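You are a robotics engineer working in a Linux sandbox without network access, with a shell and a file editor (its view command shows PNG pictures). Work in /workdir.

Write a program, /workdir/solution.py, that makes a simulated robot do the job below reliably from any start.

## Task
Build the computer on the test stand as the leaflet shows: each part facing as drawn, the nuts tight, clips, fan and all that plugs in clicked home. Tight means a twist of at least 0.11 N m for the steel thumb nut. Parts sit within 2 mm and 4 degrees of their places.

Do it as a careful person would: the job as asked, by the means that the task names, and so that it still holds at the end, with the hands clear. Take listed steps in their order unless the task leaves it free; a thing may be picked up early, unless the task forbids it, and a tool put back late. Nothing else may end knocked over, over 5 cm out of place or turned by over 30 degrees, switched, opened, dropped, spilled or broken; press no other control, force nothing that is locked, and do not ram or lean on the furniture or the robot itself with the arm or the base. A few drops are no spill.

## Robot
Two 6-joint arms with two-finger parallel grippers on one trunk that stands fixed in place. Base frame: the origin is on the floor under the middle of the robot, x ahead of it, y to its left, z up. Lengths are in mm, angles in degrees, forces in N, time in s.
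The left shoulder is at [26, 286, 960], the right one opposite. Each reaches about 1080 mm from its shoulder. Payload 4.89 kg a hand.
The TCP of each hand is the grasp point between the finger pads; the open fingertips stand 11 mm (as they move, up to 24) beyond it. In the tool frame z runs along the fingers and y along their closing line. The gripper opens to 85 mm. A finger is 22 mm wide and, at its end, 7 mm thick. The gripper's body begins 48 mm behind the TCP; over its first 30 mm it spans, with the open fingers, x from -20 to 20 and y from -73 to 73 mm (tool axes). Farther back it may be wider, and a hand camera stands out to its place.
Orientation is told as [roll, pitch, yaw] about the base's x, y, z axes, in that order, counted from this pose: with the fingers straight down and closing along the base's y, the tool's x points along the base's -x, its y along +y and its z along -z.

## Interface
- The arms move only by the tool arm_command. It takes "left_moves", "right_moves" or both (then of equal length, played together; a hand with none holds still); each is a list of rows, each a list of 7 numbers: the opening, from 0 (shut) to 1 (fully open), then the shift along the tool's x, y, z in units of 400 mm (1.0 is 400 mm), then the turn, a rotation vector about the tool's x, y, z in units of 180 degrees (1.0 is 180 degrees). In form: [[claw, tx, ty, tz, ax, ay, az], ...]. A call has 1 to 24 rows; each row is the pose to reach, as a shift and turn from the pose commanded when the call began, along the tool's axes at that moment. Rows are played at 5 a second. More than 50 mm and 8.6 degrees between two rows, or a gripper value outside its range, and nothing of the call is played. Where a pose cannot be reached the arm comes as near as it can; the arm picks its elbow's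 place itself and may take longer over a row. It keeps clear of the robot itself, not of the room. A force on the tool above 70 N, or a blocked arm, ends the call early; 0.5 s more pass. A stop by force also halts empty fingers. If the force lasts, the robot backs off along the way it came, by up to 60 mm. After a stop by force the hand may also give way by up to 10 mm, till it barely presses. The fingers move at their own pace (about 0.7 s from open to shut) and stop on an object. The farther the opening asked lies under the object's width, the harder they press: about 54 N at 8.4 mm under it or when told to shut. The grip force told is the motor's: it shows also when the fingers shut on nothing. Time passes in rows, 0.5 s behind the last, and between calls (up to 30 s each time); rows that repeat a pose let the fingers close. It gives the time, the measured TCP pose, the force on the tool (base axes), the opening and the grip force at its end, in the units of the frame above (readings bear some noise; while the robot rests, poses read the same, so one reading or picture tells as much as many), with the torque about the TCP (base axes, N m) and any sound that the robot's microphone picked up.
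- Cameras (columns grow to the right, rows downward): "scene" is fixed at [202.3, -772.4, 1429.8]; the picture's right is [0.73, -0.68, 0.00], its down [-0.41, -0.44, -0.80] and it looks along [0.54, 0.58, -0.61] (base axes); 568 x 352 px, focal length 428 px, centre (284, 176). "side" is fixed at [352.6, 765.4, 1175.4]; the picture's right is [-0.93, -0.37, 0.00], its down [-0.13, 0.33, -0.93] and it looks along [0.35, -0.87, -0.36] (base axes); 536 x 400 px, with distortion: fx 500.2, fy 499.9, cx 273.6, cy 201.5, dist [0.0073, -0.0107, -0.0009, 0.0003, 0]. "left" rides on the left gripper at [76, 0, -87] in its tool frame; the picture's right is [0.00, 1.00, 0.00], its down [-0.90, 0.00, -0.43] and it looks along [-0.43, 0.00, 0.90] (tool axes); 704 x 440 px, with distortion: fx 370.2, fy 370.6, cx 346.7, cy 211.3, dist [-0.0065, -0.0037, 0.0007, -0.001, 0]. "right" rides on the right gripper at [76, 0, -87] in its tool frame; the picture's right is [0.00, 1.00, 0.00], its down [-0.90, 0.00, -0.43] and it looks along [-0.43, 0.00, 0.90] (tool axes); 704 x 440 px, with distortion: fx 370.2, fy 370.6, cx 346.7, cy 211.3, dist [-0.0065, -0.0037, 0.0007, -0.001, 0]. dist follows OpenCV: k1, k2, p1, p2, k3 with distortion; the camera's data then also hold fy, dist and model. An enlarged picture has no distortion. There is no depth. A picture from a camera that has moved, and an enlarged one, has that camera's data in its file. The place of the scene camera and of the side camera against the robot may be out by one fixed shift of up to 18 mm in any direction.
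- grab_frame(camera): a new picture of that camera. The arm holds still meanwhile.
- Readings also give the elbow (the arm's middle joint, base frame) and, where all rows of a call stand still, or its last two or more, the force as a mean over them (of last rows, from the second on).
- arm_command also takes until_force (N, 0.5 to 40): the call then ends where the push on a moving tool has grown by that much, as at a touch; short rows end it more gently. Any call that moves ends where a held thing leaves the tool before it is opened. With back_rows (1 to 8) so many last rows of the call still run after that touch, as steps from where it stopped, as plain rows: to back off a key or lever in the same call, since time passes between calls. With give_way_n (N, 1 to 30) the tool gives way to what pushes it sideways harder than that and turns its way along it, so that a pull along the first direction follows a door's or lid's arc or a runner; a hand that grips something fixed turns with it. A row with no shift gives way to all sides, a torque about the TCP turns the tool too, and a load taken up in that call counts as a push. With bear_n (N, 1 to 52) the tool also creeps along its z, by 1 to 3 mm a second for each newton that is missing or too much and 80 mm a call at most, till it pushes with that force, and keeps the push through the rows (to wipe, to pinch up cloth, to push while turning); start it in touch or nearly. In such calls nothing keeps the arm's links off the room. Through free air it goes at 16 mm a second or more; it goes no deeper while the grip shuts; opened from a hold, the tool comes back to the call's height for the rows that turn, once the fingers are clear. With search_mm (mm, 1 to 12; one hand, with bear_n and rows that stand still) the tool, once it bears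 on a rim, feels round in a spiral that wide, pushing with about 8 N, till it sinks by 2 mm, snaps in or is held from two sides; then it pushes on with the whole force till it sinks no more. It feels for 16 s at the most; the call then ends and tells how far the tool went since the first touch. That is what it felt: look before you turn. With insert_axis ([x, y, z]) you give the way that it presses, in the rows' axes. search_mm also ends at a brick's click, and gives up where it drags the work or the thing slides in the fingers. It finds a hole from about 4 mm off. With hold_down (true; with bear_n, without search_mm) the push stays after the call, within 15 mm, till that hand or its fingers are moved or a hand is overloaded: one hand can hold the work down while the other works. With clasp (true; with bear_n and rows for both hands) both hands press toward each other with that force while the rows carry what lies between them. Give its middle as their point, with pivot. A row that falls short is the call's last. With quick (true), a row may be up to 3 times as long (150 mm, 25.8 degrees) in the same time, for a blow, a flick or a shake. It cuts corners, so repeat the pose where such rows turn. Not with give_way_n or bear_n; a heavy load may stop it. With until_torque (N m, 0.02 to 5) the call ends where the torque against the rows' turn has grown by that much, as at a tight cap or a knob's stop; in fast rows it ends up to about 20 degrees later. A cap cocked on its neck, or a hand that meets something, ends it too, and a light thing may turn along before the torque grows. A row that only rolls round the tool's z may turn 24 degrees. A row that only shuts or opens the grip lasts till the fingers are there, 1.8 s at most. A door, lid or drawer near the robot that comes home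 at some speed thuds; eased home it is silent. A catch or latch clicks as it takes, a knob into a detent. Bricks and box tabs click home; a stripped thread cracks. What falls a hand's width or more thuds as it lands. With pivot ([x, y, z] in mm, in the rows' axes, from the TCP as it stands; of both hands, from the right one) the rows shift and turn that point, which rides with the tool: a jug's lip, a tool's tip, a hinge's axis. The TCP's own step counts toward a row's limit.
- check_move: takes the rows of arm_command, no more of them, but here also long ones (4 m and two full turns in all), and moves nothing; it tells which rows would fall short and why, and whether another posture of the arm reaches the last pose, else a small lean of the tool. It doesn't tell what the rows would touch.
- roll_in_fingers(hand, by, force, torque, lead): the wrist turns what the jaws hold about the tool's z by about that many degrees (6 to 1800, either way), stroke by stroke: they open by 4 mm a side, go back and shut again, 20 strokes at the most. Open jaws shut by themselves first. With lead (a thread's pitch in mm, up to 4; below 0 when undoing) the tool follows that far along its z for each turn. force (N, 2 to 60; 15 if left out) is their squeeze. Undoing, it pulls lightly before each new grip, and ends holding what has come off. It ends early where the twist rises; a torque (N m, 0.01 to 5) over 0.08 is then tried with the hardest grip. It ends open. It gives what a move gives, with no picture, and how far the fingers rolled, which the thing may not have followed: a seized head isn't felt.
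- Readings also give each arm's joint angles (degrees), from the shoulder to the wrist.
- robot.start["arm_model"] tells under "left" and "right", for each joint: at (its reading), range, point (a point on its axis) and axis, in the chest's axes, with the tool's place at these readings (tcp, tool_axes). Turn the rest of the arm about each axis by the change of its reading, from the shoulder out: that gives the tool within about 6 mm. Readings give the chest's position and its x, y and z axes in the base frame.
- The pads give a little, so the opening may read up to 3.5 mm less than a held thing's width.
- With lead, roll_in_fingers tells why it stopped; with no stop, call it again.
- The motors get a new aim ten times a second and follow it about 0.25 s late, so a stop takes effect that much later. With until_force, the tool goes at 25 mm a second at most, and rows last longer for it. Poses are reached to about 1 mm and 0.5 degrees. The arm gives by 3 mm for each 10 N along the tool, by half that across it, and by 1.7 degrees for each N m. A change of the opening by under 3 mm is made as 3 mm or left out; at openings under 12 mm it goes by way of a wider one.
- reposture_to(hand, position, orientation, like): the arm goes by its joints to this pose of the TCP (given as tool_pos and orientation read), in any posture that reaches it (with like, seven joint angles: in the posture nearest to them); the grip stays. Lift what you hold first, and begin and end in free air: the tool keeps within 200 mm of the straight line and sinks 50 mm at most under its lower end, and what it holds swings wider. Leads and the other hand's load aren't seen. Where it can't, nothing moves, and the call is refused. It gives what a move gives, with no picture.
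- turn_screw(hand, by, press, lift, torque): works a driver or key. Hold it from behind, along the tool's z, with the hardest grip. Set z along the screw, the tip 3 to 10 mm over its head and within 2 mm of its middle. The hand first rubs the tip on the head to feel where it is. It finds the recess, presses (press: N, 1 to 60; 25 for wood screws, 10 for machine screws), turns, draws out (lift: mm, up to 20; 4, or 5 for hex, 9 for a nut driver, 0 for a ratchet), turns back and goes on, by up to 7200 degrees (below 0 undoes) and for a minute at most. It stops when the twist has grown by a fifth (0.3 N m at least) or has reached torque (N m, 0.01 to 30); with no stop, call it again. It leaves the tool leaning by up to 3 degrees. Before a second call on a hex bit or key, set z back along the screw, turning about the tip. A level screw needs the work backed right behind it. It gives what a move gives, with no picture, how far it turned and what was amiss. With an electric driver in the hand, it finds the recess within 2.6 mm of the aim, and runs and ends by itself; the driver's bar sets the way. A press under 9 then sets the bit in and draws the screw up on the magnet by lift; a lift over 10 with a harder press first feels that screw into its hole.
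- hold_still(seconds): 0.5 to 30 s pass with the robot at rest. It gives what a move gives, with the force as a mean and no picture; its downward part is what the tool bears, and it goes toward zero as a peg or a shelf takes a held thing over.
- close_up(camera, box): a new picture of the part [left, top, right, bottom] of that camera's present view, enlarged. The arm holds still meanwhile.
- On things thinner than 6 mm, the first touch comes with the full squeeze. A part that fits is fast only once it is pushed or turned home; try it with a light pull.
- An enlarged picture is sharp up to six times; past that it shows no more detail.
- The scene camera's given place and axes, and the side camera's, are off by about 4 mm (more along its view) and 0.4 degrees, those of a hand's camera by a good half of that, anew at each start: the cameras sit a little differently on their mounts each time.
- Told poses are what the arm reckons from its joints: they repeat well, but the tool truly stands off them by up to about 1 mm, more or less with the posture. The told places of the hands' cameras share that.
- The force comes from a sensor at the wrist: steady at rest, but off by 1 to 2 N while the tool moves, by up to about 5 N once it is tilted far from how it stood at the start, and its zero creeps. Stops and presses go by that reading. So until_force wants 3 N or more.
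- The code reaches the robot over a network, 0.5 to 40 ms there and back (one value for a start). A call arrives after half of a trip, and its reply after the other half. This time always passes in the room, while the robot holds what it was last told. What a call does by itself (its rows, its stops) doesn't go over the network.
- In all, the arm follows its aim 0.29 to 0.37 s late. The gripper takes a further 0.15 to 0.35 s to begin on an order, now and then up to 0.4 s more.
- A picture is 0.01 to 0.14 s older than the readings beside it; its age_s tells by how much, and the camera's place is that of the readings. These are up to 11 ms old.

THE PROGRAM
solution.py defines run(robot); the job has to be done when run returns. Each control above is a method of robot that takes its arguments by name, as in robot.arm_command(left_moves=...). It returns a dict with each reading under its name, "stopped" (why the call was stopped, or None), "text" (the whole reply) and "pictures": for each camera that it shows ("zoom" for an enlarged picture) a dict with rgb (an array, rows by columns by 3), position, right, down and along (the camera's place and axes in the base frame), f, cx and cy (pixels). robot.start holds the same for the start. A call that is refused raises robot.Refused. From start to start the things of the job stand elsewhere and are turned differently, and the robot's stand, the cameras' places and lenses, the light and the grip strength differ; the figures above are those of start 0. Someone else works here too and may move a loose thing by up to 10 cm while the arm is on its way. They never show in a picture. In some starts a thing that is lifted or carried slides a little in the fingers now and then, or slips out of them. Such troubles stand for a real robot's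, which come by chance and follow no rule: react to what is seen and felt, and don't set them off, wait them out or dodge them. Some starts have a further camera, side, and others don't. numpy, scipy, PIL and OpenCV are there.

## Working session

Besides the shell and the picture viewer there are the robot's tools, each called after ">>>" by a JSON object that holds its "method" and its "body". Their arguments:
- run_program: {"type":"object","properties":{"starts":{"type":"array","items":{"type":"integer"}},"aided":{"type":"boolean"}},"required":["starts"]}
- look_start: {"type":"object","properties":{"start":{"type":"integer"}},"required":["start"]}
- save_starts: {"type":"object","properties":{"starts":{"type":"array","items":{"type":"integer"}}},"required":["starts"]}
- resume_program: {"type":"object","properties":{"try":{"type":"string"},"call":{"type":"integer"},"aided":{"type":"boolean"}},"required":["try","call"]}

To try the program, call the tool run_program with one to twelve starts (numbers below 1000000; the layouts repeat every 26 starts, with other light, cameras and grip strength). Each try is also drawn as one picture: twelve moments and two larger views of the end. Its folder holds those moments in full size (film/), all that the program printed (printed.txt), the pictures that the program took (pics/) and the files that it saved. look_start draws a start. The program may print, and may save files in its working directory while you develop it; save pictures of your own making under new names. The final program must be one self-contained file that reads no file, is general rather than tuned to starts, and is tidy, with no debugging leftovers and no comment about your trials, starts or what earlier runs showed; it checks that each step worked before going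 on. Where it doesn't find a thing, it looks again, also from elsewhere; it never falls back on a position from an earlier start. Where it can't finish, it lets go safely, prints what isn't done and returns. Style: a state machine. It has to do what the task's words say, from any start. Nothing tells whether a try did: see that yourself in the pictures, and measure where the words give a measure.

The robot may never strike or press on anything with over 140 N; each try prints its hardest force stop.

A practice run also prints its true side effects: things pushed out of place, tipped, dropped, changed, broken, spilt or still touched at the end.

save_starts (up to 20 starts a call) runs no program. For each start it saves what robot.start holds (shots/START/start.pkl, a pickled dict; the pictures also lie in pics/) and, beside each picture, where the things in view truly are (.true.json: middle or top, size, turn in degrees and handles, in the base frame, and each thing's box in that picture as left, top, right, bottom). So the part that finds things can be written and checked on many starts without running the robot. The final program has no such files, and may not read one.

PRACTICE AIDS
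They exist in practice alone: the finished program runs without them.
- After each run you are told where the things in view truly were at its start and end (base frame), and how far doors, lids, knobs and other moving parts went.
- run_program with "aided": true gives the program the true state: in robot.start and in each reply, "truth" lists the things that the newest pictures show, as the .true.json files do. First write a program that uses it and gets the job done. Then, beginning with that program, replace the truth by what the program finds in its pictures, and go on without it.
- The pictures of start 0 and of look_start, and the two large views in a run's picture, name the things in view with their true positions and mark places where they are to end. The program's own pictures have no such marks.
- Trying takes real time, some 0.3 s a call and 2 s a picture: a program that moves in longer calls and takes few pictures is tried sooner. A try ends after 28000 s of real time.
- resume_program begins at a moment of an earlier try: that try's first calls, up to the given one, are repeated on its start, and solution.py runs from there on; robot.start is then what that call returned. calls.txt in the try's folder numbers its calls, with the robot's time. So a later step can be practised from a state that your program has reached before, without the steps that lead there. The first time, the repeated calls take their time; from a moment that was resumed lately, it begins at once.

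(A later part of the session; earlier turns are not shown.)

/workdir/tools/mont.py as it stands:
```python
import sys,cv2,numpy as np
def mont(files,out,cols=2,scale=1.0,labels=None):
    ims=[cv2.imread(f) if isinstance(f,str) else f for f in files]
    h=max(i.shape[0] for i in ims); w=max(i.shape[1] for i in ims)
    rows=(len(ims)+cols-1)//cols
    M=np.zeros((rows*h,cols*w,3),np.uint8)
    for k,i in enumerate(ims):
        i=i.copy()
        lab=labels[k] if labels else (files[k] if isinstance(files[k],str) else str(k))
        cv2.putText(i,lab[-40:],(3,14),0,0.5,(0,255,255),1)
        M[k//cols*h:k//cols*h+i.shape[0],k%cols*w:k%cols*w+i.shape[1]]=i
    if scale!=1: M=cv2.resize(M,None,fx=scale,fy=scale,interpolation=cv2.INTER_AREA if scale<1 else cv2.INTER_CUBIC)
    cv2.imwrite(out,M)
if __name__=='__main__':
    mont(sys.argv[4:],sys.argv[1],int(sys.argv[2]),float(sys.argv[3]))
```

```bash
cd /workdir; tools/lg 041_start57 880 947 170 | grep -v "register\|CHOOSE\|    at\|   seek" | head -40;  tools/lg 041_start57 595 640 190 | grep -v "register\|CHOOSE\|    at\|   seek"; ls runs/041_start57/o | awk -F_ '($1>600&&$1<640)||$1>885' | tr '\n' ' '
```

```text
[881] CHECK memory module step 11 t=2048 cpu=80 
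[882]   seat error [0.6 0.7 0.8]
[882] >> memory module fitted
[882] LOCATE memory module step 12 t=2048 cpu=81 
[886]   relocate memory module True 0.96 [371.2  25.2   7.8][-0.2 -0.3 -0. ] moved [0.6 0.1 0.8] err 
[886]   way_to_seat r11/t0/w6 in part [-0.   0.  50.7][180.  -0. -90.] 0.1s
[886] PICK memory module step 12 t=2054 cpu=81 
[888]   pregrasp [ 0.1 -0.2  0. ] open 20.4
[890]   feel {'until_force': 6} False [-0.1  0.3 -0.3] F [-0.4 -0.4 -1.3]
[891]   grips True 6.5 6.4
[892]   grips True 6.5 6.4
[892] INSERT memory module step 12 t=2066 cpu=81 r4/t0/w6 in part [-0.   0.  50.7][180.  -0. -90.]
[893] STOP stopped in row 14 (right hand): the held thing left the tool; the commanded pose is now the measured one
[893] >> insert: the right arm was stopped: stopped in row 14 (right hand): the held thing left the tool; the commanded pose is now the measured one
[894] SEARCH  step 12 t=2071 cpu=81 
[898]   discovered [('memory module', 0.9, [82, 12, 31])] missing []
[898] LOCATE memory module step 12 t=2079 cpu=82 
[902]   relocate memory module True 0.74 [66.5 11.6 31.5][-176.9   85.6 -176. ] moved [-0.  -0.4 -0.6] err 
[902]   way_to_seat NONE 0.1s
[902]   way_to_nudge NONE 0.1s
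[902]   way_aside NONE 0.7s
[902] >> locate: no hand gets at the memory module
[902] LOCATE memory module step 12 t=2086 cpu=83 
[906]   relocate memory module True 0.74 [66.5 11.7 31.4][-176.8   85.6 -175.9] moved [ 0.1  0.  -0.1] err 
[906]   way_to_seat NONE 0.1s
[906]   way_to_nudge NONE 0.1s
[906]   way_aside NONE 0.7s
[906] >> locate: no hand gets at the memory module
[906] LOCATE memory module step 12 t=2095 cpu=85 
[910]   relocate memory module True 0.73 [66.4 11.5 31.4][-176.5   85.6 -175.6] moved [-0.2  0.1 -0. ] err 
[910]   way_to_seat NONE 0.1s
[910]   way_to_nudge NONE 0.0s
[910]   way_aside NONE 0.7s
[910] >> locate: no hand gets at the memory module
[910] LOCATE memory module step 12 t=2104 cpu=86 
[914]   relocate memory module True 0.74 [66.5 11.6 31.4][-177.1   85.5 -176.1] moved [ 0.1 -0.1 -0. ] err 
[914]   way_to_seat NONE 0.1s
[914]   way_to_nudge NONE 0.1s
[914]   way_aside NONE 0.7s
[914] >> locate: no hand gets at the memory module
[596]   pregrasp [-0.3  0.4 -0.3] open 51.5
[599]   feel {'until_force': 6} False [-0.2  0.5  0. ] F [-1.  -0.7 -2.2]
[600]   grips True 37.2 37.5
[601]   grips True 37.2 37.5
[601] INSERT processor step 5 t=1440 cpu=46 r5/t10/w38 in part [ 0.  -1.3 23.1][180.  10. -90.]
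[606]   held 2 0.98 change in tool [ 1.7 -0.2  0.2] [ 0.4 -2.1  0.2]
[607] STOP stopped in row 3 (right hand): the held thing left the tool; the commanded pose is now the measured one
[607] >> insert: the right arm was stopped: stopped in row 3 (right hand): the held thing left the tool; the commanded pose is now the measured one
[608] SEARCH  step 5 t=1459 cpu=46 
[613]   discovered [('processor', 0.83, [-23, 48, 27])] missing []
[613] LOCATE processor step 5 t=1470 cpu=47 
[617]   relocate processor True 0.85 [-22.9  48.4  25. ][ 0.1  0.1 -0.2] moved [ 0.7 -0.2 -0.2] err 
[617]   way_to_seat r17/t10/w38 in part [ 0.  -1.5 24.1][180.  10. -90.] 0.1s
[617] PICK processor step 5 t=1477 cpu=47 
[619]   pregrasp [-0.2 -0.5 -0.3] open 51.5
[623]   feel {'until_force': 6} False [-0.3 -0.1 -0.1] F [-0.6 -1.  -0.9]
[624] STOP stopped in row 1 (right hand): the force on the tool passed its limit at 87 N (the readings are from after the stop); the commanded pose is now the measured one
[624] >> pick: the right arm was stopped: stopped in row 1 (right hand): the force on the tool passed its limit at 87 N (the readings are from after the stop); the commanded pose is now the 
[626] LOCATE processor step 5 t=1494 cpu=47 
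[630]   relocate processor True 0.93 [-22.8  48.7  24.9][-1.3  0.2  0.1] moved [ 0.3 -0.1 -0. ] err 
[630]   way_to_seat r18/t10/w33 in part [ 1.6  0.  26.8][180. -10. 180.] 0.1s
[630] PICK processor step 5 t=1500 cpu=48 
[633]   pregrasp [-0.5 -0.7 -0.5] open 47.1
[635]   feel {'until_force': 6} False [0.2 0.4 0.4] F [-0.7  0.  -2. ]
[636]   grips True 32.9 33.1
[637]   grips True 32.9 33.1
[637] INSERT processor step 5 t=1516 cpu=48 r3/t10/w33 in part [ 1.6  0.  26.8][180. -10. 180.]
0606_38_held_processor.jpg 0613_39_search.jpg 0617_40_loc_processor.jpg 0619_41_pre_processor.jpg 0630_42_loc_processor.jpg 0633_43_pre_processor.jpg 0886_78_loc_memory_module.jpg 0888_79_pre_memory_module.jpg 0898_80_search.jpg 0902_81_loc_memory_module.jpg 0906_82_loc_memory_module.jpg 0910_83_loc_memory_module.jpg 0914_84_loc_memory_module.jpg 0918_85_loc_memory_module.jpg 0922_86_loc_memory_module.jpg 0926_87_loc_memory_module.jpg 0930_88_loc_memory_module.jpg 0934_89_loc_memory_module.jpg 0938_90_loc_memory_module.jpg 0942_91_loc_memory_module.jpg 0946_92_loc_memory_module.jpg 
```

```bash
cd /workdir; tools/lg 041_start55 1113 1990 150 | grep -v "register\|CHOOSE\|LOCATE\|    at\|   seek\|SEARCH\|feel" | awk 'NR>14' | head -70; grep -n "discovered" runs/041_start55/log.txt | head -5 | cut -c1-1200; python tools/mont.py v/a.png 2 0.62 runs/041_start57/o/{0898,0902}_* runs/041_start55/o/{0934,0938,0942,0950,0958,1052}_*
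```

```text
[1179]   discovered [('cooler clip', 0.34, [-466, -7, 7])] missing []
[1183]   relocate cooler clip False 0.34 [-465.8  -24.5    6.8][-63.5 -89.3 -26.1] moved [0. 0. 0.] err 
[1187]   discovered [('cooler clip', 0.29, [-457, 124, 30])] missing []
[1191]   relocate cooler clip False 0.29 [-460.1  122.5   13.9][11.5  4.2 89.9] moved [0. 0. 0.] err 
[1196]   discovered [('cooler clip', 0.32, [-527, 25, 17])] missing []
[1200]   relocate cooler clip False 0.32 [-527.5    7.6   18. ][139.1 -84.3 130.3] moved [0. 0. 0.] err 
[1204]   discovered [('cooler clip', 0.26, [-466, 131, 3])] missing []
[1209]   relocate cooler clip False 0.26 [-466.4  147.8    1.6][ 22.  -84.8  68.1] moved [0. 0. 0.] err 
[1214]   discovered [] missing ['cooler clip']
[1252]   discovered [('cooler clip', 0.41, [-478, -234, 22])] missing []
[1257]   relocate cooler clip True 0.28 [-460.7 -230.1   18.2][114.1 -89.6 -24. ] moved [-13.2 -17.7  -4. ] err 
[1261]   relocate cooler clip True 0.28 [-458.9 -231.1   17.8][ -91.8  -78.8 -178.1] moved [-1.  -1.8 -0.5] err 
[1261]   way_to_seat r14/t50/w13 in part [-10.4   0.   28.8][180. -40.   0.] 0.5s
[1261] PICK cooler clip step 9 t=2992 cpu=195 
[1265] >> pick: the cooler clip is no longer where it was
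[1273]   relocate cooler clip True 0.28 [-458.6 -231.9   18.1][ -91.3  -70.6 -178.7] moved [-0.9 -0.3  0.3] err 
[1273]   way_to_seat r14/t50/w13 in part [-10.4   0.   28.8][180.  40. 180.] 0.5s
[1273] PICK cooler clip step 9 t=3028 cpu=197 
[1277] >> pick: the cooler clip is no longer where it was
[1285]   discovered [('cooler clip', 0.35, [-469, -240, 13])] missing []
[1289]   relocate cooler clip True 0.28 [-498.3 -249.9    2.4][ -68.2  -79.8 -114.3] moved [-11.   12.3  -9.4] err 
[1293]   relocate cooler clip False 0.28 [-498.3 -249.9    2.4][ -68.2  -79.8 -114.3] moved [0. 0. 0.] err 
[1297]   discovered [('cooler clip', 0.36, [-469, -240, 10])] missing []
[1301]   relocate cooler clip False 0.36 [-468.5 -222.7   12. ][174.7 -82.5 -86.8] moved [0. 0. 0.] err 
[1305]   discovered [('cooler clip', 0.61, [-459, -92, 25])] missing []
[1309]   relocate cooler clip False 0.61 [-460.8  -92.2   41.7][173.    0.5  89.6] moved [0. 0. 0.] err 
[1313]   discovered [('cooler clip', 0.33, [-456, 43, 36])] missing []
[1317]   relocate cooler clip False 0.33 [-459.8   42.7   19.1][14.3  0.6 88.4] moved [0. 0. 0.] err 
[1321]   discovered [('cooler clip', 0.45, [-455, 185, 31])] missing []
[1326]   relocate cooler clip True 0.28 [-458.7  184.3   20.3][ 79.7 -88.8  10.4] moved [-18.1   4.1 -10.2] err 
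[1326]   way_to_seat l21/t40/w13 in part [-10.6   0.   42.4][180. -50.   0.] 0.6s
[1326] PICK cooler clip step 9 t=3154 cpu=216 
[1328] >> pick: the cooler clip is no longer where it was
[1334]   relocate cooler clip False 0.28 [-458.7  184.3   20.3][ 79.7 -88.8  10.4] moved [0. 0. 0.] err 
[1339]   discovered [('cooler clip', 0.29, [-527, 56, 6])] missing []
[1343]   relocate cooler clip False 0.29 [-526.4   39.5    5.8][-153.3  -88.9   63.7] moved [0. 0. 0.] err 
[1348]   discovered [('cooler clip', 0.28, [-466, -44, 4])] missing []
[1353]   relocate cooler clip False 0.28 [-466.1  -61.2    4.4][-104.5  -86.2   14.3] moved [0. 0. 0.] err 
[1357]   discovered [('cooler clip', 0.28, [-458, 88, 24])] missing []
[1361]   relocate cooler clip False 0.28 [-462.2   86.5    7.3][13.1  5.3 89.7] moved [0. 0. 0.] err 
[1365]   discovered [('cooler clip', 0.31, [-466, 139, 4])] missing []
[1369]   relocate cooler clip False 0.31 [-465.7  156.5    3.7][-57.5 -88.5 147.9] moved [0. 0. 0.] err 
[1374]   discovered [('cooler clip', 0.28, [-526, 29, 7])] missing []
[1378]   relocate cooler clip False 0.28 [-526.2   12.2    6.3][  63.3  -87.1 -153.1] moved [0. 0. 0.] err 
[1382]   discovered [('cooler clip', 0.25, [-525, 42, 15])] missing []
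[1387]   relocate cooler clip False 0.25 [-524.8   25.1   15.5][-125.4  -87.9   36. ] moved [0. 0. 0.] err 
[1391]   discovered [('cooler clip', 0.28, [-525, 85, 15])] missing []
[1396]   relocate cooler clip False 0.28 [-525.1  102.1   14.8][127.2 -89.  -36.9] moved [0. 0. 0.] err 
[1401]   discovered [('cooler clip', 0.27, [-466, 126, 6])] missing []
[1405]   relocate cooler clip False 0.27 [-466.2  143.1    6.2][ 71.2 -88.8  19.3] moved [0. 0. 0.] err 
[1410]   discovered [('cooler clip', 0.25, [-527, 93, 6])] missing []
[1414]   relocate cooler clip False 0.25 [-526.7  109.5    6.1][-79.5 -86.9 170.1] moved [0. 0. 0.] err 
[1419]   discovered [('cooler clip', 0.28, [-465, -9, 4])] missing []
[1423]   relocate cooler clip False 0.28 [-464.2    7.8    1.9][ -5.1 -84.3  92.2] moved [0. 0. 0.] err 
[1427]   discovered [('cooler clip', 0.29, [-459, 132, 21])] missing []
[1431]   relocate cooler clip False 0.29 [-462.9  133.     4.5][14.1 -2.2 91.2] moved [0. 0. 0.] err 
[1436]   discovered [('cooler clip', 0.23, [-527, 18, 6])] missing []
[1440]   relocate cooler clip False 0.23 [-527.1    0.7    6.8][-167.4  -86.    76.7] moved [0. 0. 0.] err 
[1444]   discovered [('cooler clip', 0.25, [-525, 74, 15])] missing []
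[1448]   relocate cooler clip False 0.25 [-524.9   90.6   15. ][ 55.5 -89.1  34. ] moved [0. 0. 0.] err 
[1453]   discovered [] missing ['cooler clip']
[1490]   discovered [('cooler clip', 0.31, [-463, -243, 12])] missing []
[1495]   relocate cooler clip True 0.28 [-454.1 -259.7   15.5][ 43.2 -77.3 -37.2] moved [-18.6   7.3   6. ] err 
[1499]   relocate cooler clip False 0.28 [-454.1 -259.7   15.5][ 43.2 -77.3 -37.2] moved [0. 0. 0.] err 
[1503]   discovered [('cooler clip', 0.27, [-522, -249, 4])] missing []
[1507]   relocate cooler clip False 0.27 [-538.9 -248.6    2.9][ -71.   -74.6 -109.4] moved [0. 0. 0.] err 
[1511]   discovered [('cooler clip', 0.34, [-486, -249, 14])] missing []
[1515]   relocate cooler clip False 0.34 [-502.6 -249.3   13.5][-87.3 -88.8 -93.2] moved [0. 0. 0.] err 
[1519]   discovered [('cooler clip', 0.32, [-471, -239, 11])] missing []
[1523]   relocate cooler clip True 0.28 [-466.8 -254.2    8.4][-37.6 -81.3  42.7] moved [-16.3  12.6  -0.7] err 
6:[81]   discovered [('mainboard', 0.56, [-382, 17, 26]), ('rack', 0.66, [275, -7, 8]), ('block', 0.83, [-284, -160, 6]), ('graphics card', 0.73, [458, -9, 9]), ('network card', 0.69, [55, -57, 9]), ('diagnostic card', 0.65, [387, -141, 12]), ('cooler', 0.65, [-13, -172, 21]), ('fan', 0.75, [125, -182, 6]), ('memory module', 0.79, [371, 26, 23]), ('memory module', 0.74, [333, 26, 24]), ('power module', 0.71, [247, -212, 8]), ('storage stick', 0.67, [246, -184, 4]), ('processor', 0.42, [-117, -168, 16]), ('cooler clip', 0.93, [-160, -36, 7]), ('cooler clip', 0.92, [-414, -180, 6]), ('coin cell', 0.67, [233, -64, 24]), ('beeper', 0.6, [-170, -121, 7]), ('thumb nut', 0.71, [-408, -131, 5]), ('thumb nut', 0.7, [-20, 45, 10]), ('thumb nut', 0.52, [-78, -22, 11]), ('thumb nut', 0.26, [-200, -104, 12])] missing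 []
7:[81]   discovered [('thumb nut', 0.43, [-192, -96, 7])] missing []
8:[81]   discovered [] missing []
92:[181]   discovered [('board rest', 0.29, [-277, 16, 9]), ('mainboard', 0.62, [-407, -52, 25])] missing []
118:[210]   discovered [('board rest', 0.74, [-274, 16, 7])] missing []
```

View /workdir/v/a.png

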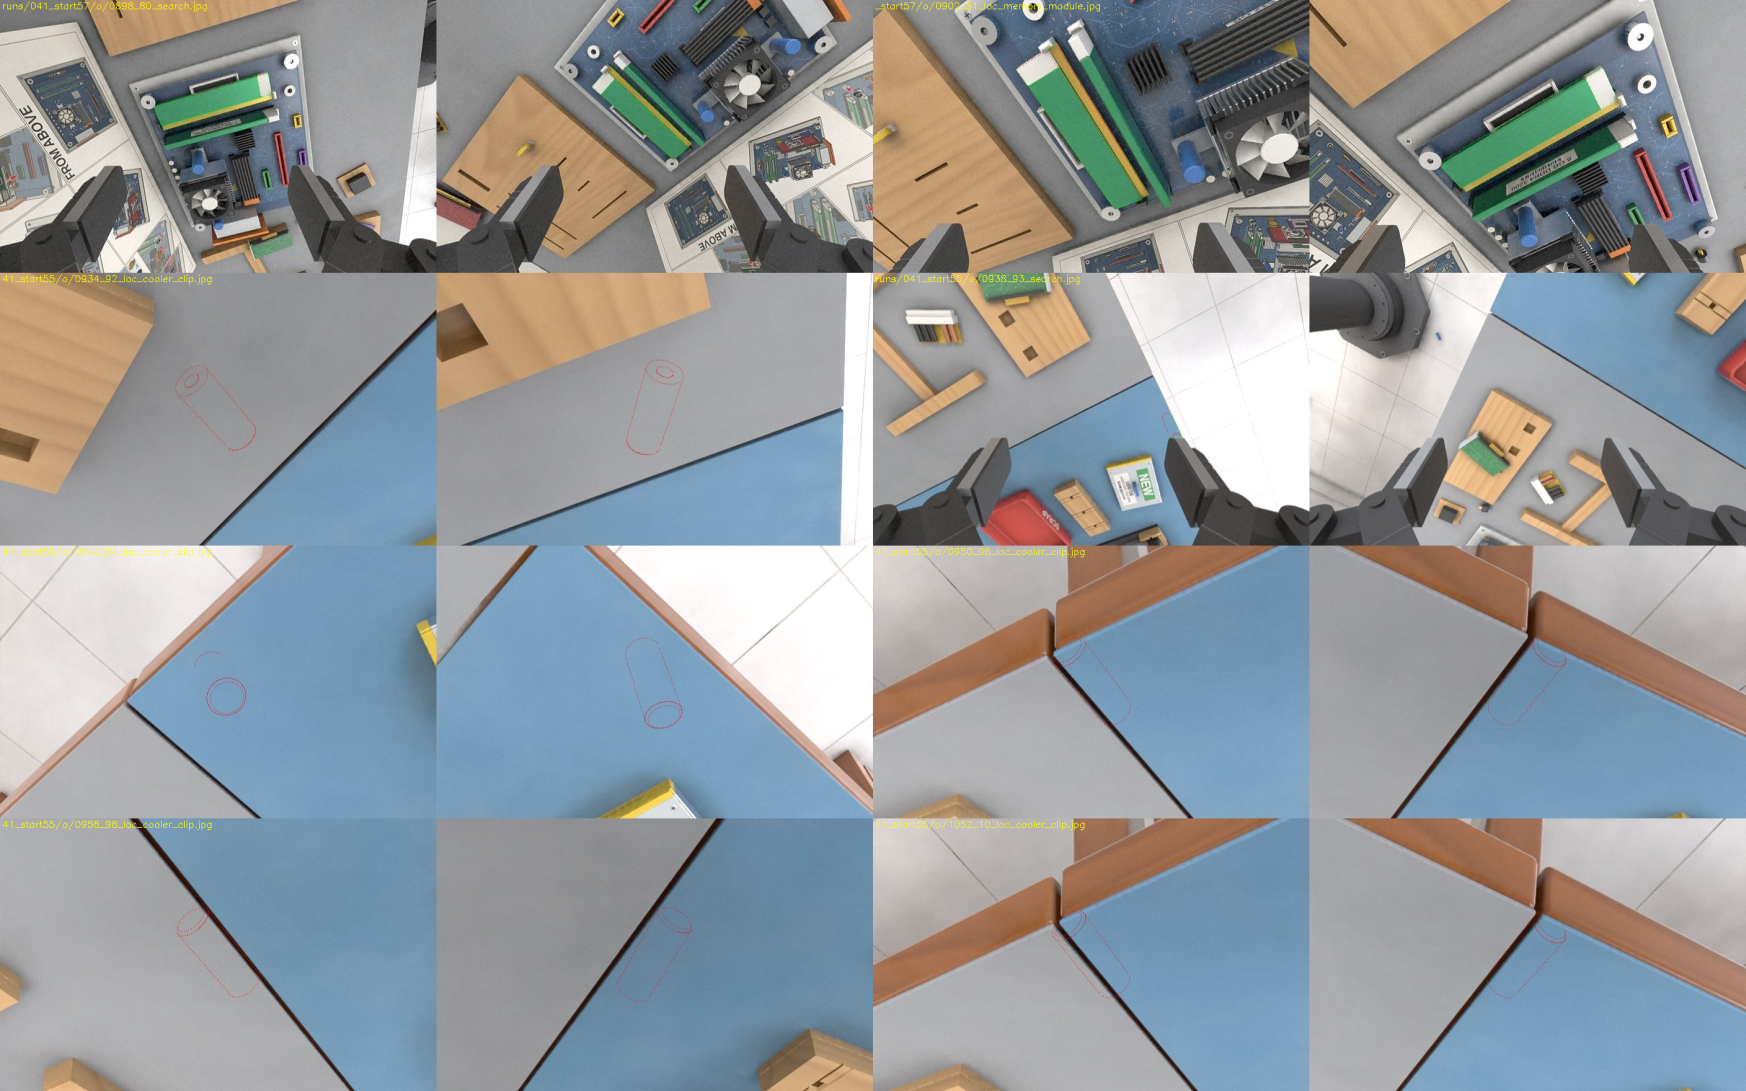

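```bash
cd /workdir; cat /tmp/slips.py; python /tmp/slips.py 2>&1 | cut -c1-170 | tail -60; ls tools exp; cat src/k_travel.py
```

```text
import glob,re,pickle,sys
sys.path.insert(0,'/tmp')
import numpy as np
from r import replies
for d in sorted(glob.glob('/workdir/runs/0[2-4]*_start*')):
    try: L=open(d+'/log.txt').read().splitlines()
    except: continue
    state=''
    ev=[]
    for i,l in enumerate(L):
        m=re.match(r'\[(\d+)\] ([A-Z_]{4,}) (.*) step (\d+) t=(\d+)',l)
        if m and m[2] not in('CARRY',): state=(m[2],m[3],m[1],m[5])
        if 'STOP stopped' in l and 'left the tool' in l and state[0]!='TIGHTEN':
            n=int(l[1:l.index(']')]); hand='left' if 'left hand' in l else 'right'
            nxt=[x for x in L[i:i+40] if 'discovered' in x][:1]
            ev.append((n,state,hand,re.search(r'row \d+',l)[0],nxt[0][:90] if nxt else ''))
    if ev:
        try: R={n:r for n,name,r in replies(d.split('/')[-1]) if name!='close_up' and n>0}
        except Exception as e: R={}
        for n,state,hand,row,nxt in ev:
            r=R.get(n); print(d[-11:],n,state,row,r and r[hand+'_tool_pos'],r and r['t'],nxt[6:])
030_start12 134 ('PICK', 'network card', '128', '262') row 7 [853.8, -111.4, 806.2] 276.1   discovered [('network card', 0.74, [-13, -22, 10])] missing []
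030_start13 451 ('INSERT', 'thumb nut', '450', '1091') row 4 None None   discovered [('thumb nut', 0.77, [84, -210, 5])] missing []
036_start12 386 ('PICK', 'thumb nut', '378', '861') row 6 None None   discovered [('thumb nut', 0.23, [-63, -167, 6])] missing []
/036_start4 143 ('PICK', 'power module', '137', '283') row 1 [947.8, -247.7, 779.7] 297.2   discovered [('beeper', 0.46, [-64, -16, 15])] missing []
/036_start4 154 ('PICK', 'power module', '149', '308') row 1 [943.8, -242.4, 769.2] 320.9   discovered [('beeper', 0.46, [-64, -16, 15])] missing []
/036_start6 186 ('PICK', 'power module', '181', '358') row 4 [1070.5, -402.8, 775.2] 371.7 
037_start26 412 ('INSERT', 'thumb nut', '411', '1061') row 7 None None   discovered [('thumb nut', 0.86, [-390, -182, 6])] missing []
037_start26 824 ('PASS_OVER', 'network card', '823', '1954') row 12 None None   discovered [('network card', 0.61, [239, 142, 12])] missing []
037_start27 506 ('INSERT', 'thumb nut', '505', '1235') row 10 None None   discovered [('thumb nut', 0.71, [-175, -152, 7])] missing []
037_start29 124 ('PUT_DOWN', 'thumb nut', '123', '246') row 6 None None   discovered [('thumb nut', 0.81, [-88, -48, 11])] missing []
037_start29 265 ('PICK', 'thumb nut', '259', '576') row 7 None None   discovered [('thumb nut', 0.65, [-208, -200, 18])] missing []
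037_start30 614 ('INSERT', 'storage stick', '613', '1518') row 4 None None   discovered [('storage stick', 0.63, [216, -160, 5])] missing []
037_start30 976 ('PICK', 'graphics card', '969', '2275') row 4 None None   discovered [('graphics card', 0.57, [294, 173, 8])] missing []
037_start30 992 ('PICK', 'graphics card', '985', '2307') row 4 None None   discovered [('graphics card', 0.6, [284, 161, 7])] missing []
039_start16 102 ('PICK', 'network card', '96', '198') row 7 None None   discovered [('network card', 0.69, [-95, -26, 11])] missing []
039_start25 678 ('RECOVER', 'thumb nut', '677', '1688') row 6 None None   discovered [('thumb nut', 0.42, [106, -16, 11])] missing []
039_start26 185 ('PUT_DOWN', 'beeper', '184', '388') row 1 [975.7, 24.5, 806.6] 391.2   discovered [('beeper', 0.75, [-144, 101, 6])] missing []
039_start26 234 ('PICK', 'beeper', '228', '482') row 1 [976.2, 53.3, 774.5] 493.3 
/039_start3 139 ('PUT_DOWN', 'mainboard', '138', '275') row 4 [857.1, 270.6, 842.0] 276.4   discovered [('board rest', 0.23, [-278, 18, 10]), ('mainboard', 0.57, [-385, 1
040_start36 587 ('INSERT', 'storage stick', '586', '1501') row 5 None None   discovered [('storage stick', 0.59, [245, -163, 8])] missing []
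040_start36 1017 ('PASS_OVER', 'beeper', '1008', '2418') row 1 None None 
040_start37 906 ('PICK', 'memory module', '899', '2286') row 5 None None 
040_start45 496 ('INSERT', 'thumb nut', '495', '1245') row 18 None None   discovered [('thumb nut', 0.48, [116, 98, 3])] missing []
041_start42 745 ('PICK', 'memory module', '739', '1914') row 7 None None   discovered [('memory module', 0.85, [333, 26, 23])] missing []
041_start42 1207 ('INSERT', 'coin cell', '1206', '2864') row 5 None None    discovered [('coin cell', 0.25, [228, -63, 27])] missing []
041_start42 1436 ('PICK', 'coin cell', '1429', '3338') row 4 None None 
041_start42 1477 ('PICK', 'coin cell', '1471', '3425') row 4 None None 
041_start47 410 ('INSERT', 'thumb nut', '409', '1024') row 19 None None   discovered [('thumb nut', 0.49, [25, -111, 10])] missing []
041_start47 637 ('PICK', 'processor', '632', '1583') row 3 None None 
041_start47 946 ('PASS_OVER', 'network card', '945', '2242') row 15 None None   discovered [('network card', 0.55, [53, -149, 8])] missing []
041_start48 243 ('PICK', 'mainboard', '237', '477') row 7 None None   discovered [('mainboard', 0.59, [-413, 114, 28])] missing ['diagnostic card']
041_start48 957 ('PASS_OVER', 'network card', '956', '2245') row 24 None None   discovered [('network card', 0.63, [120, -197, 6]), ('diagnostic card', 0.3, [125,
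041_start50 117 ('PICK', 'graphics card', '111', '234') row 6 None None   discovered [('graphics card', 0.46, [57, 24, 14])] missing []
041_start50 925 ('PASS_OVER', 'graphics card', '924', '2174') row 9 None None   discovered [('graphics card', 0.34, [217, -57, 23])] missing []
041_start50 1274 ('PASS_OVER', 'coin cell', '1264', '2900') row 2 None None    discovered [] missing ['coin cell']
041_start51 417 ('PICK', 'thumb nut', '407', '988') row 6 None None   discovered [('thumb nut', 0.67, [-193, -174, 18])] missing []
041_start51 875 ('INSERT', 'power module', '874', '2042') row 6 None None   discovered [('power module', 0.48, [-208, -180, 17])] missing []
041_start55 175 ('INSERT', 'mainboard', '174', '368') row 7 None None   discovered [('board rest', 0.29, [-277, 16, 9]), ('mainboard', 0.62, [-407, -52, 2
041_start55 549 ('INSERT', 'thumb nut', '548', '1391') row 18 None None   discovered [('thumb nut', 0.5, [105, -19, 12])] missing []
041_start57 607 ('INSERT', 'processor', '601', '1440') row 3 None None   discovered [('processor', 0.83, [-23, 48, 27])] missing []
041_start57 893 ('INSERT', 'memory module', '892', '2066') row 14 None None   discovered [('memory module', 0.9, [82, 12, 31])] missing []
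exp:
base.py
dev.py
e1.py
e2.py
e3.py
e4.py
e5.py
e6.py
e7.py
e8.py
pre1.py
survey.py
wrap.py
x_dimm.py

tools:
base0.py
build.py
ck.py
ed.py
gather.py
groups.py
lg
lib.py
mont.py
ortho.py
pfit.py
pfit_cache.pkl
pic.py
show.py
sum.sh
sv.py
t_cal.py
t_cal2.py
t_dbg.py
t_det.py
t_g.py
t_kin.py
t_leaf.py
t_leaf2.py
t_map.py
t_nut.py
t_nut2.py
t_ortho.py
t_pad.py
t_plan.py
t_plan2.py
t_reloc.py
t_reloc2.py
t_stand.py
t_surv.py
t_tmp.py


# ----------------------------------------------------------------------------
# Travel through free air.
# ----------------------------------------------------------------------------

TRAVEL_GAP = 12.0
CRUISE_HEIGHT = 62.0
HOME_SWING = -20.0

# Routes to try: the height over the cruise's, how far the hand backs off at either end, and whether it goes by its home.
ROUTES = ([(height, (0, 0), False) for height in (0, 18, 36, 60, 100)]
          + [(height, retreats, False) for height in (18, 100) for retreats in ((0, 70), (70, 0), (70, 70), (150, 0), (0, 150))]
          + [(height, retreats, by_home) for by_home in (False, True) for height in (160, 250, 60) for retreats in ((0, 0), (70, 70))])


def home_posture(swing=HOME_SWING):
    """Drawn back and high, with the camera on the bench; swing turns the arm inward."""
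    return vec(swing, -20, 100, 92, 90, 0)


def postures_between(kinematics, start, goal, step=40.0):
    """Postures from start (left out) to goal, so close together that each is one row."""
    count = max(1, math.ceil(np.abs(goal - start).max() / 12))
    while True:
        postures = np.linspace(start, goal, count + 1)
        tools = kinematics.forward(postures)
        shifts, turns = distance(tools[:-1], tools[1:])
        excess = max(shifts.max() / step, turns.max() / 8)
        if excess <= 1:
            return postures[1:]
        count = math.ceil(count * excess)


def climb(arm, tool, retreat, height):
    """Postures from a tool pose back along the fingers, then upward and as near the shoulder as reach demands; or None."""
    back = unit((arm.kinematics.base - tool[:3, 3]) * (1, 1, 0))
    first = backed(tool, np.linspace(0, retreat, math.ceil(retreat / 25) + 1)[:, None])
    height = max(height - (first[-1, 2, 3] - tool[2, 3]), 0)
    shares = np.linspace(0, 1, math.ceil(height / 25) + 1)[1:, None]
    for pull in (0, 0.2, 0.5, 1.0):
        postures = arm.kinematics.solve(np.concatenate([first, shifted(first[-1], height * (shares * EZ + shares ** 2 * pull * back))]))
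        if np.all(arm.kinematics.margin(postures[1:]) > 1):
            return postures
    return None


def find_route(arm, goal, opening, obstacles, level):
    """The lowest clear route to a tool pose, as rows of tool poses, or None.

    But for short hops the hand first rises over all that may lie unseen on the bench.
    """
    kinematics, tools = arm.kinematics, np.array([arm.aim, goal])
    ends = kinematics.solve(tools)
    if np.isnan(ends).any() or kinematics.margin(ends[1]) < 1:
        return None
    boxes = arm.boxes(ends, opening, arm.grasp)
    end_gaps = boxes.gaps(obstacles, TRAVEL_GAP)
    if end_gaps[1] < 0.3:
        return None
    lowest = np.array([(boxes.centres - boxes.extents)[boxes.tags == k, 2].min() for k in (0, 1)]) - level
    shift, turn = distance(*tools)
    home = home_posture(ends[:, 0].mean()) + vec(0, 12, 0, 0, 0, ends[:, 5].mean())
    tried = set()
    for cruise, retreats, by_home in [(-np.inf, (0, 0), False)] * int(shift < 70 and turn < 20) + ROUTES:
        heights = np.maximum(CRUISE_HEIGHT + cruise - lowest, 0)
        if (*heights, retreats, by_home) in tried:
            continue
        tried.add((*heights, retreats, by_home))
        up, down = (climb(arm, *end) for end in zip(tools, retreats, heights))
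        if up is None or down is None:
            continue
        stops = [up[-1]] + [home] * by_home + [down[-1]]
        across = [postures_between(kinematics, a, b) for a, b in zip(stops, stops[1:])]
        path = np.vstack([up, up[-1:], *across, down[::-1]])
        fine = np.vstack([path, (path[1:] + path[:-1]) / 2])
        rows = kinematics.forward(fine)
        needed = np.min([gap - 1 + 0.2 * np.maximum(distance(rows, tool)[0] - 50, 0) for gap, tool in zip(end_gaps, tools)], axis=0)
        shifts, turns = distance(rows[:len(path) - 1], rows[1:len(path)])
        if shifts.max() < 49 and turns.max() < 8.5 and np.all(
                arm.boxes(fine, opening, arm.grasp).gaps(obstacles, TRAVEL_GAP) >= np.minimum(needed, TRAVEL_GAP)):
            return list(rows[1:len(path)])
    return None


def sight_lines(eye, points):
    """Thin boxes from an eye to just short of each point, tagged by point."""
    spans = np.asarray(points) - eye
    halves = np.column_stack([np.full((len(spans), 2), 0.5), length(spans) / 2 - 3])
    return Boxes(eye + unit(spans) * halves[:, 2:], frame_zy(spans, vec(0.6, 0.8, 0)), halves, np.arange(len(spans)))


def eye_at(point, tilt, azimuth, range_mm):
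    return point + range_mm * (EZ * math.cos(math.radians(tilt)) + direction(azimuth) * math.sin(math.radians(tilt)))


def viewpoints(arm, eye, point):
    """Tool poses with the camera at an eye and a point just above its fingers in the picture, the handiest first."""
    cameras = pose(eye, frame_zy(point - eye, direction(np.arange(0, 360, 15)) + 1e-3 * EZ) @ rot(EX, -7))
    tools = cameras @ inverse(arm.mount)
    postures = arm.kinematics.solve(tools)
    costs = (0.3 * np.abs(postures - arm.posture).max(1) + np.abs(postures[:, 4] - 90) + 0.2 * np.abs(postures[:, 5])
             + angle_between(tools[:, :3, 2], -EZ))
    usable = np.flatnonzero(arm.kinematics.margin(postures) >= JOINT_MARGIN)
    return tools[usable[np.argsort(costs[usable])]]
```

```bash
cd /workdir; cat src/j_arm.py; tools/lg 041_start55 140 215 170 | grep -v "register\|CHOOSE\|LOCATE"
```

```text
# ----------------------------------------------------------------------------
# One arm with its hand and camera.
# ----------------------------------------------------------------------------

FULL_OPENING = 85.0
JOINT_MARGIN = 3.0
ROWS_A_CALL = 24
APPROACH = 40.0


class Trouble(Exception):
    """A step did not work; the state machine looks again and tries anew."""


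def camera_pose(picture):
    axes = np.column_stack([picture["right"], picture["down"], picture["along"]])
    return pose(picture["position"], Rotation.from_matrix(axes).as_matrix())


class Grasp:
    """How a hand holds a thing: the thing's pose in the tool's frame, and the width between the pads."""

    def __init__(self, thing, hold, width, exact=True):
        self.thing, self.hold, self.width, self.exact = thing, hold, width, exact


class Arm:
    """Keeps the commanded pose (aim), the last readings, the camera's calibration and the hand's grasp."""

    def __init__(self, robot, name):
        start = robot.start
        self.robot, self.name = robot, name
        self.kinematics = Kinematics(start["arm_model"][name], pose(start["chest position"], np.array(start["chest axes"]).T))
        self._read(start)
        self.aim, self.asked = self.pose, min(self.opening, FULL_OPENING)
        picture = start["pictures"][name]
        self.told_mount = self.mount = inverse(self.pose) @ camera_pose(picture)
        self.focal, self.centre = picture["f"], vec(picture["cx"], picture["cy"])
        self.size = vec(*picture["rgb"].shape[1::-1])
        self.gain = np.ones(3, np.float32)
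        self.grasp = None
        self.snaps = 0

    def _read(self, reply):
        angles = Rotation.from_euler("xyz", reply[self.name + "_orientation"], degrees=True)
        self.pose = pose(reply[self.name + "_tool_pos"], angles.as_matrix() @ FINGERS_DOWN)
        self.force = vec(*reply[self.name + "_ft_force"])
        self.opening = reply[self.name + "_opening"]

    @property
    def posture(self):
        return self.kinematics.solve(self.aim)

    @property
    def held_pose(self):
        return self.pose @ self.grasp.hold

    def reaches(self, tools):
        return self.kinematics.ease(tools) >= JOINT_MARGIN

    def boxes(self, postures, opening, grasp=None):
        """Boxes round arm, hand and what a grasp holds, tagged by posture."""
        postures = np.reshape(postures, (-1, 6))
        tools = self.kinematics.forward(postures)
        groups = [link_boxes(self.kinematics, postures), Boxes.at(finger_spans(opening) + body_spans(opening), tools)]
        return Boxes.joined(groups + ([Boxes.at(grasp.thing.kind.shape.hull, tools @ grasp.hold)] if grasp else []))

    def fingers(self):
        """The fingers as they stand, as bodies that may hide things."""
        return [(pad_shape(self.opening), self.pose), (finger_shape(self.opening), self.pose)]

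    def hand(self):
        """The same with knuckles and palm, as the other camera sees them."""
        return self.fingers() + [(Shape([box(*spans, FINGER_GREY) for spans in body_spans(self.opening)[:3]]), self.pose)]

    def play(self, poses, openings=None, **options):
        """Go through poses, one a row, with one opening for all or one for each.  Gives the reason of a stop."""
        openings = np.clip(np.broadcast_to(self.asked if openings is None else openings, len(poses)), 0, FULL_OPENING)
        for first in range(0, len(poses), ROWS_A_CALL):
            piece = slice(first, first + ROWS_A_CALL)
            steps = inverse(self.aim) @ np.array(poses[piece])
            turns = Rotation.from_matrix(steps[:, :3, :3]).as_rotvec(degrees=True)
            rows = np.column_stack([openings[piece] / FULL_OPENING, steps[:, :3, 3] / 400, turns / 180])
            reply = self.robot.arm_command(**{self.name + "_moves": rows.tolist()}, **options)
            self._read(reply)
            self.asked = float(openings[piece][-1])
            self.snaps += "snap" in reply["text"] or "click" in reply["text"]
            if reply["stopped"]:
                self.aim = self._aim_at_stop(reply["stopped"], [self.aim, *poses[piece]])
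                return reply["stopped"]
            last = poses[piece][-1]
            self.aim = pose(last[:3, 3], rot_from_vector(rot_vector(last)))
        return None

    def _aim_at_stop(self, reason, poses):
        """The commanded pose after a stop: the measured one, or as far along the row's line as the tool got."""
        row = re.search(r"row (\d+).*row's line", reason)
        for end in range(int(row[1]) if row else 0, 0, -1):
            way = poses[end][:3, 3] - poses[end - 1][:3, 3]
            if length(way) > 0.1:
                aim = shifted(poses[end], unit(way) * ((self.pose[:3, 3] - poses[end][:3, 3]) @ unit(way)))
                return aim if max(distance(aim, self.pose)) < 1 else self.pose
        return self.pose

    def follow(self, poses, openings=None):
        """Go through poses where nothing should stop the arm."""
        stop = self.play(poses, openings)
        if stop:
            raise Trouble(f"the {self.name} arm was stopped: {stop}")

    def arrive(self, poses, openings=None):
        """Go through poses in free air and come to rest at the last."""
        openings = np.broadcast_to(self.asked if openings is None else openings, len(poses))
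        self.follow(list(poses) + [poses[-1]] * 2, np.r_[openings, openings[-1], openings[-1]])
        shift, turn = distance(self.pose, self.aim)
        if shift > 0.75 or turn > 0.45:
            self.aim = self.pose
        if shift > 16 or turn > 6:
            raise Trouble(f"the {self.name} arm fell short")

    def go(self, goal, step=15.0, opening=None):
        """Go straight to a pose."""
        self.arrive(line_of_poses(self.aim, goal, step, 6), opening)

    def settle(self, goal):
        """Go straight to a pose, as exactly as the arm's steps allow."""
        for _ in range(3):
            self.go(goal, 10)
            if self.aim is not self.pose:
                return
        if max(distance(self.pose, goal)) > 4:
            raise Trouble(f"the {self.name} arm does not settle")

    def feel(self, goal, force, step=4.0):
        """Go straight toward a pose until the push has grown by a force.  Tells whether it touched."""
        return self.play(line_of_poses(self.aim, goal, step, 2) + [goal], until_force=force) is not None

    def set_opening(self, opening):
        self.follow([self.aim] * 4, opening)

    def grips(self, width, exact=True):
        """Whether the fingers stand as they would on a thing of that width; one that lay askew may have turned."""
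        return (width if exact else 0.7 * width) - 5 < self.opening < width + 2.5

    def let_go(self, opening):
        """Open the fingers and draw them back."""
        if self.grasp:
            thing = self.grasp.thing
            thing.pose, thing.held, thing.exact, self.grasp = self.held_pose, False, False, None
        self.set_opening(opening)
        self.draw_back(-self.aim[:3, 2], APPROACH)

    def draw_back(self, way, most):
        """Go along a direction by up to so many mm, as far as the arm reaches."""
        steps = shifted(self.aim, way * np.arange(1.0, most + 1)[:, None])
        reached = np.logical_and.accumulate(self.kinematics.ease(steps) > 1)
        if reached.any():
            goal = steps[reached][-1]
            first = blend(self.aim, goal, 0.1)
            self.follow([first] + line_of_poses(first, goal, 8, 6) + [goal] * 2)

    def bearing(self, tool, point, force):
        """The aim with which the arm, giving at wrist and shoulder, stays at a pose while it bears on a point with a force."""
        along, shoulder = tool[:3, 2], self.kinematics.base
        at_wrist, at_shoulder = (np.cross(point - pivot, force) / 1000 for pivot in (tool[:3, 3], shoulder))
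        aim = pose(tool[:3, 3] + 0.145 * (force + along * (force @ along)), rot_from_vector(1.7 * at_wrist) @ tool[:3, :3])
        return turned(aim, unit(at_shoulder), 0.023 * length(at_shoulder), shoulder)

    def look(self, point=None, half=None):
        """An undistorted picture: the whole view, or enlarged to about half (mm) above and below a point."""
        low, extent = vec(0, 0), self.size
        if half is not None:
            local = apply(inverse(self.pose @ self.mount), point)
            depth = max(local[2], 30.0)
            extent = self.size * float(np.clip(2 * self.focal * half / depth / self.size[1], 1 / 6, 1))
            low = np.clip(self.centre + self.focal * local[:2] / depth - extent / 2, 0, self.size - extent)
        corners = [int(round(v)) for v in (*low, *(low + extent))]
        picture = self.robot.close_up(camera=self.name, box=corners)["pictures"]["zoom"]
        self.pose = camera_pose(picture) @ inverse(self.told_mount)
        view = View(picture["rgb"], picture["f"], (picture["cx"], picture["cy"]), self.pose @ self.mount, self.gain)
        view.tool, view.blockers = self.pose, self.fingers()
        return view
[140]   grips True 22.0 22.1
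[140] PUT_DOWN mainboard step 0 t=297 cpu=31 l30/t3/w22 in part [25.  -7.6 26.4][180.  10.  90.]
[142]   feel {'until_force': 4.0} True [0.2 0.1 5.2] F [ 0.9 -0.1 -2.9]
[149]   relocate mainboard True 0.55 [-339.2  -28.1   16.3][   0.1   -0.1 -120.7] moved [-0.8  1.2 -9.1] err 
[153]   relocate network card True 0.53 [-302.7 -159.4   18.1][90.6  6.5 68.3] moved [-3.4 -5.3 -1.2] err 
[153]   way_aside l14/t4/w44 in part [-11.9  21.3  21.8][ -90.    0. -170.] 0.1s
[153] PICK network card step 0 t=324 cpu=34 
[155]   pregrasp [ 0.2  0.2 -0.7] open 57.5
[158]   feel {'until_force': 6} False [ 0.2 -0.4  0. ] F [1.2 0.  0.2]
[159]   grips False 38.0 43.5
[161] >> pick: the fingers did not shut on the part as planned
[167]   relocate mainboard True 0.57 [-339.1  -28.2   16.1][   0.1   -0.1 -120.7] moved [-0.1 -0.1 -0.2] err 
[167]   way_to_seat l11/t20/w22 in part [ 25.  -16.8  27.8][180.  20. -90.] 0.0s
[167] PICK mainboard step 0 t=352 cpu=35 
[170]   pregrasp [ 0.  -0.2  0.4] open 26.6
[172]   feel {'until_force': 6} False [ 0.2  0.9 -0.3] F [-0.2  0.6 -1.2]
[173]   grips True 22.0 22.1
[174]   grips True 22.0 22.1
[174] INSERT mainboard step 0 t=368 cpu=35 l4/t20/w22 in part [ 25.  -16.8  27.8][180.  20. -90.]
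[175] STOP stopped in row 7 (left hand): the held thing left the tool; the commanded pose is now the measured one
[175] >> insert: the left arm was stopped: stopped in row 7 (left hand): the held thing left the tool; the commanded pose is now the measured one
[176] TXT heard: thud, thud
[176] SEARCH  step 0 t=372 cpu=35 
[181]   discovered [('board rest', 0.29, [-277, 16, 9]), ('mainboard', 0.62, [-407, -52, 25])] missing []
[185]   relocate mainboard True 0.59 [-406.5  -52.1   12.7][   4.4    1.7 -115.1] moved [-0.1  0.1  0.1] err 
[185]   relocate thumb nut False 0.71 [-408.3 -131.1   -0.4][ 1.7  4.6 96.3] moved [0. 0. 0.] err 
[185]   way_to_seat l14/t29/w22 in part [ 15.1 -13.   27.2][180.  30. 180.] 0.0s
[185] PICK mainboard step 0 t=389 cpu=38 
[187]   pregrasp [ 0.  -0.5 -0.1] open 36.0
[189]   feel {'until_force': 6} False [-1.  -0.7  0.1] F [ 1.  -0.1  2.1]
[190]   grips True 22.0 22.0
[191]   grips True 22.0 22.0
[191] INSERT mainboard step 0 t=404 cpu=38 l5/t30/w22 in part [ 15.1 -13.   27.2][180.  30. 180.]
[199]   held 3 0.42 change in tool [ 0.6 -0.2 -1. ] [ 0.4  0.1 -0.4]
[201]   feel {'until_force': 4.0} True [-0.  -0.3  5.4] F [-0.1  1.  -5.9]
[202]      at [-0.   0.   0.4] [ 0.3  0.2 -0.1] F [-1.5  1.8  1.1] 
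[205] CHECK mainboard step 0 t=441 cpu=39 
[206]   seat error [0.3 0.1 0.3]
[206] >> mainboard fitted
[206] SEARCH  step 1 t=441 cpu=40 
[210]   discovered [('board rest', 0.74, [-274, 16, 7])] missing []
[214]   relocate thumb nut True 0.58 [-193.1 -103.4    7.1][-88.4  76.6  16.2] moved [-2.2  2.5 -0. ] err 
[214]   relocate beeper True 0.77 [-166.  -129.3    6.2][-90.8 -69.2  26.9] moved [-0.2 -0.1 -0.7] err 
[214]   way_to_turn l14/t10/w16 in part [21.3  0.  11.3][-180.   80.    0.] 1.5s
[214] PICK thumb nut step 1 t=459 cpu=42 
```

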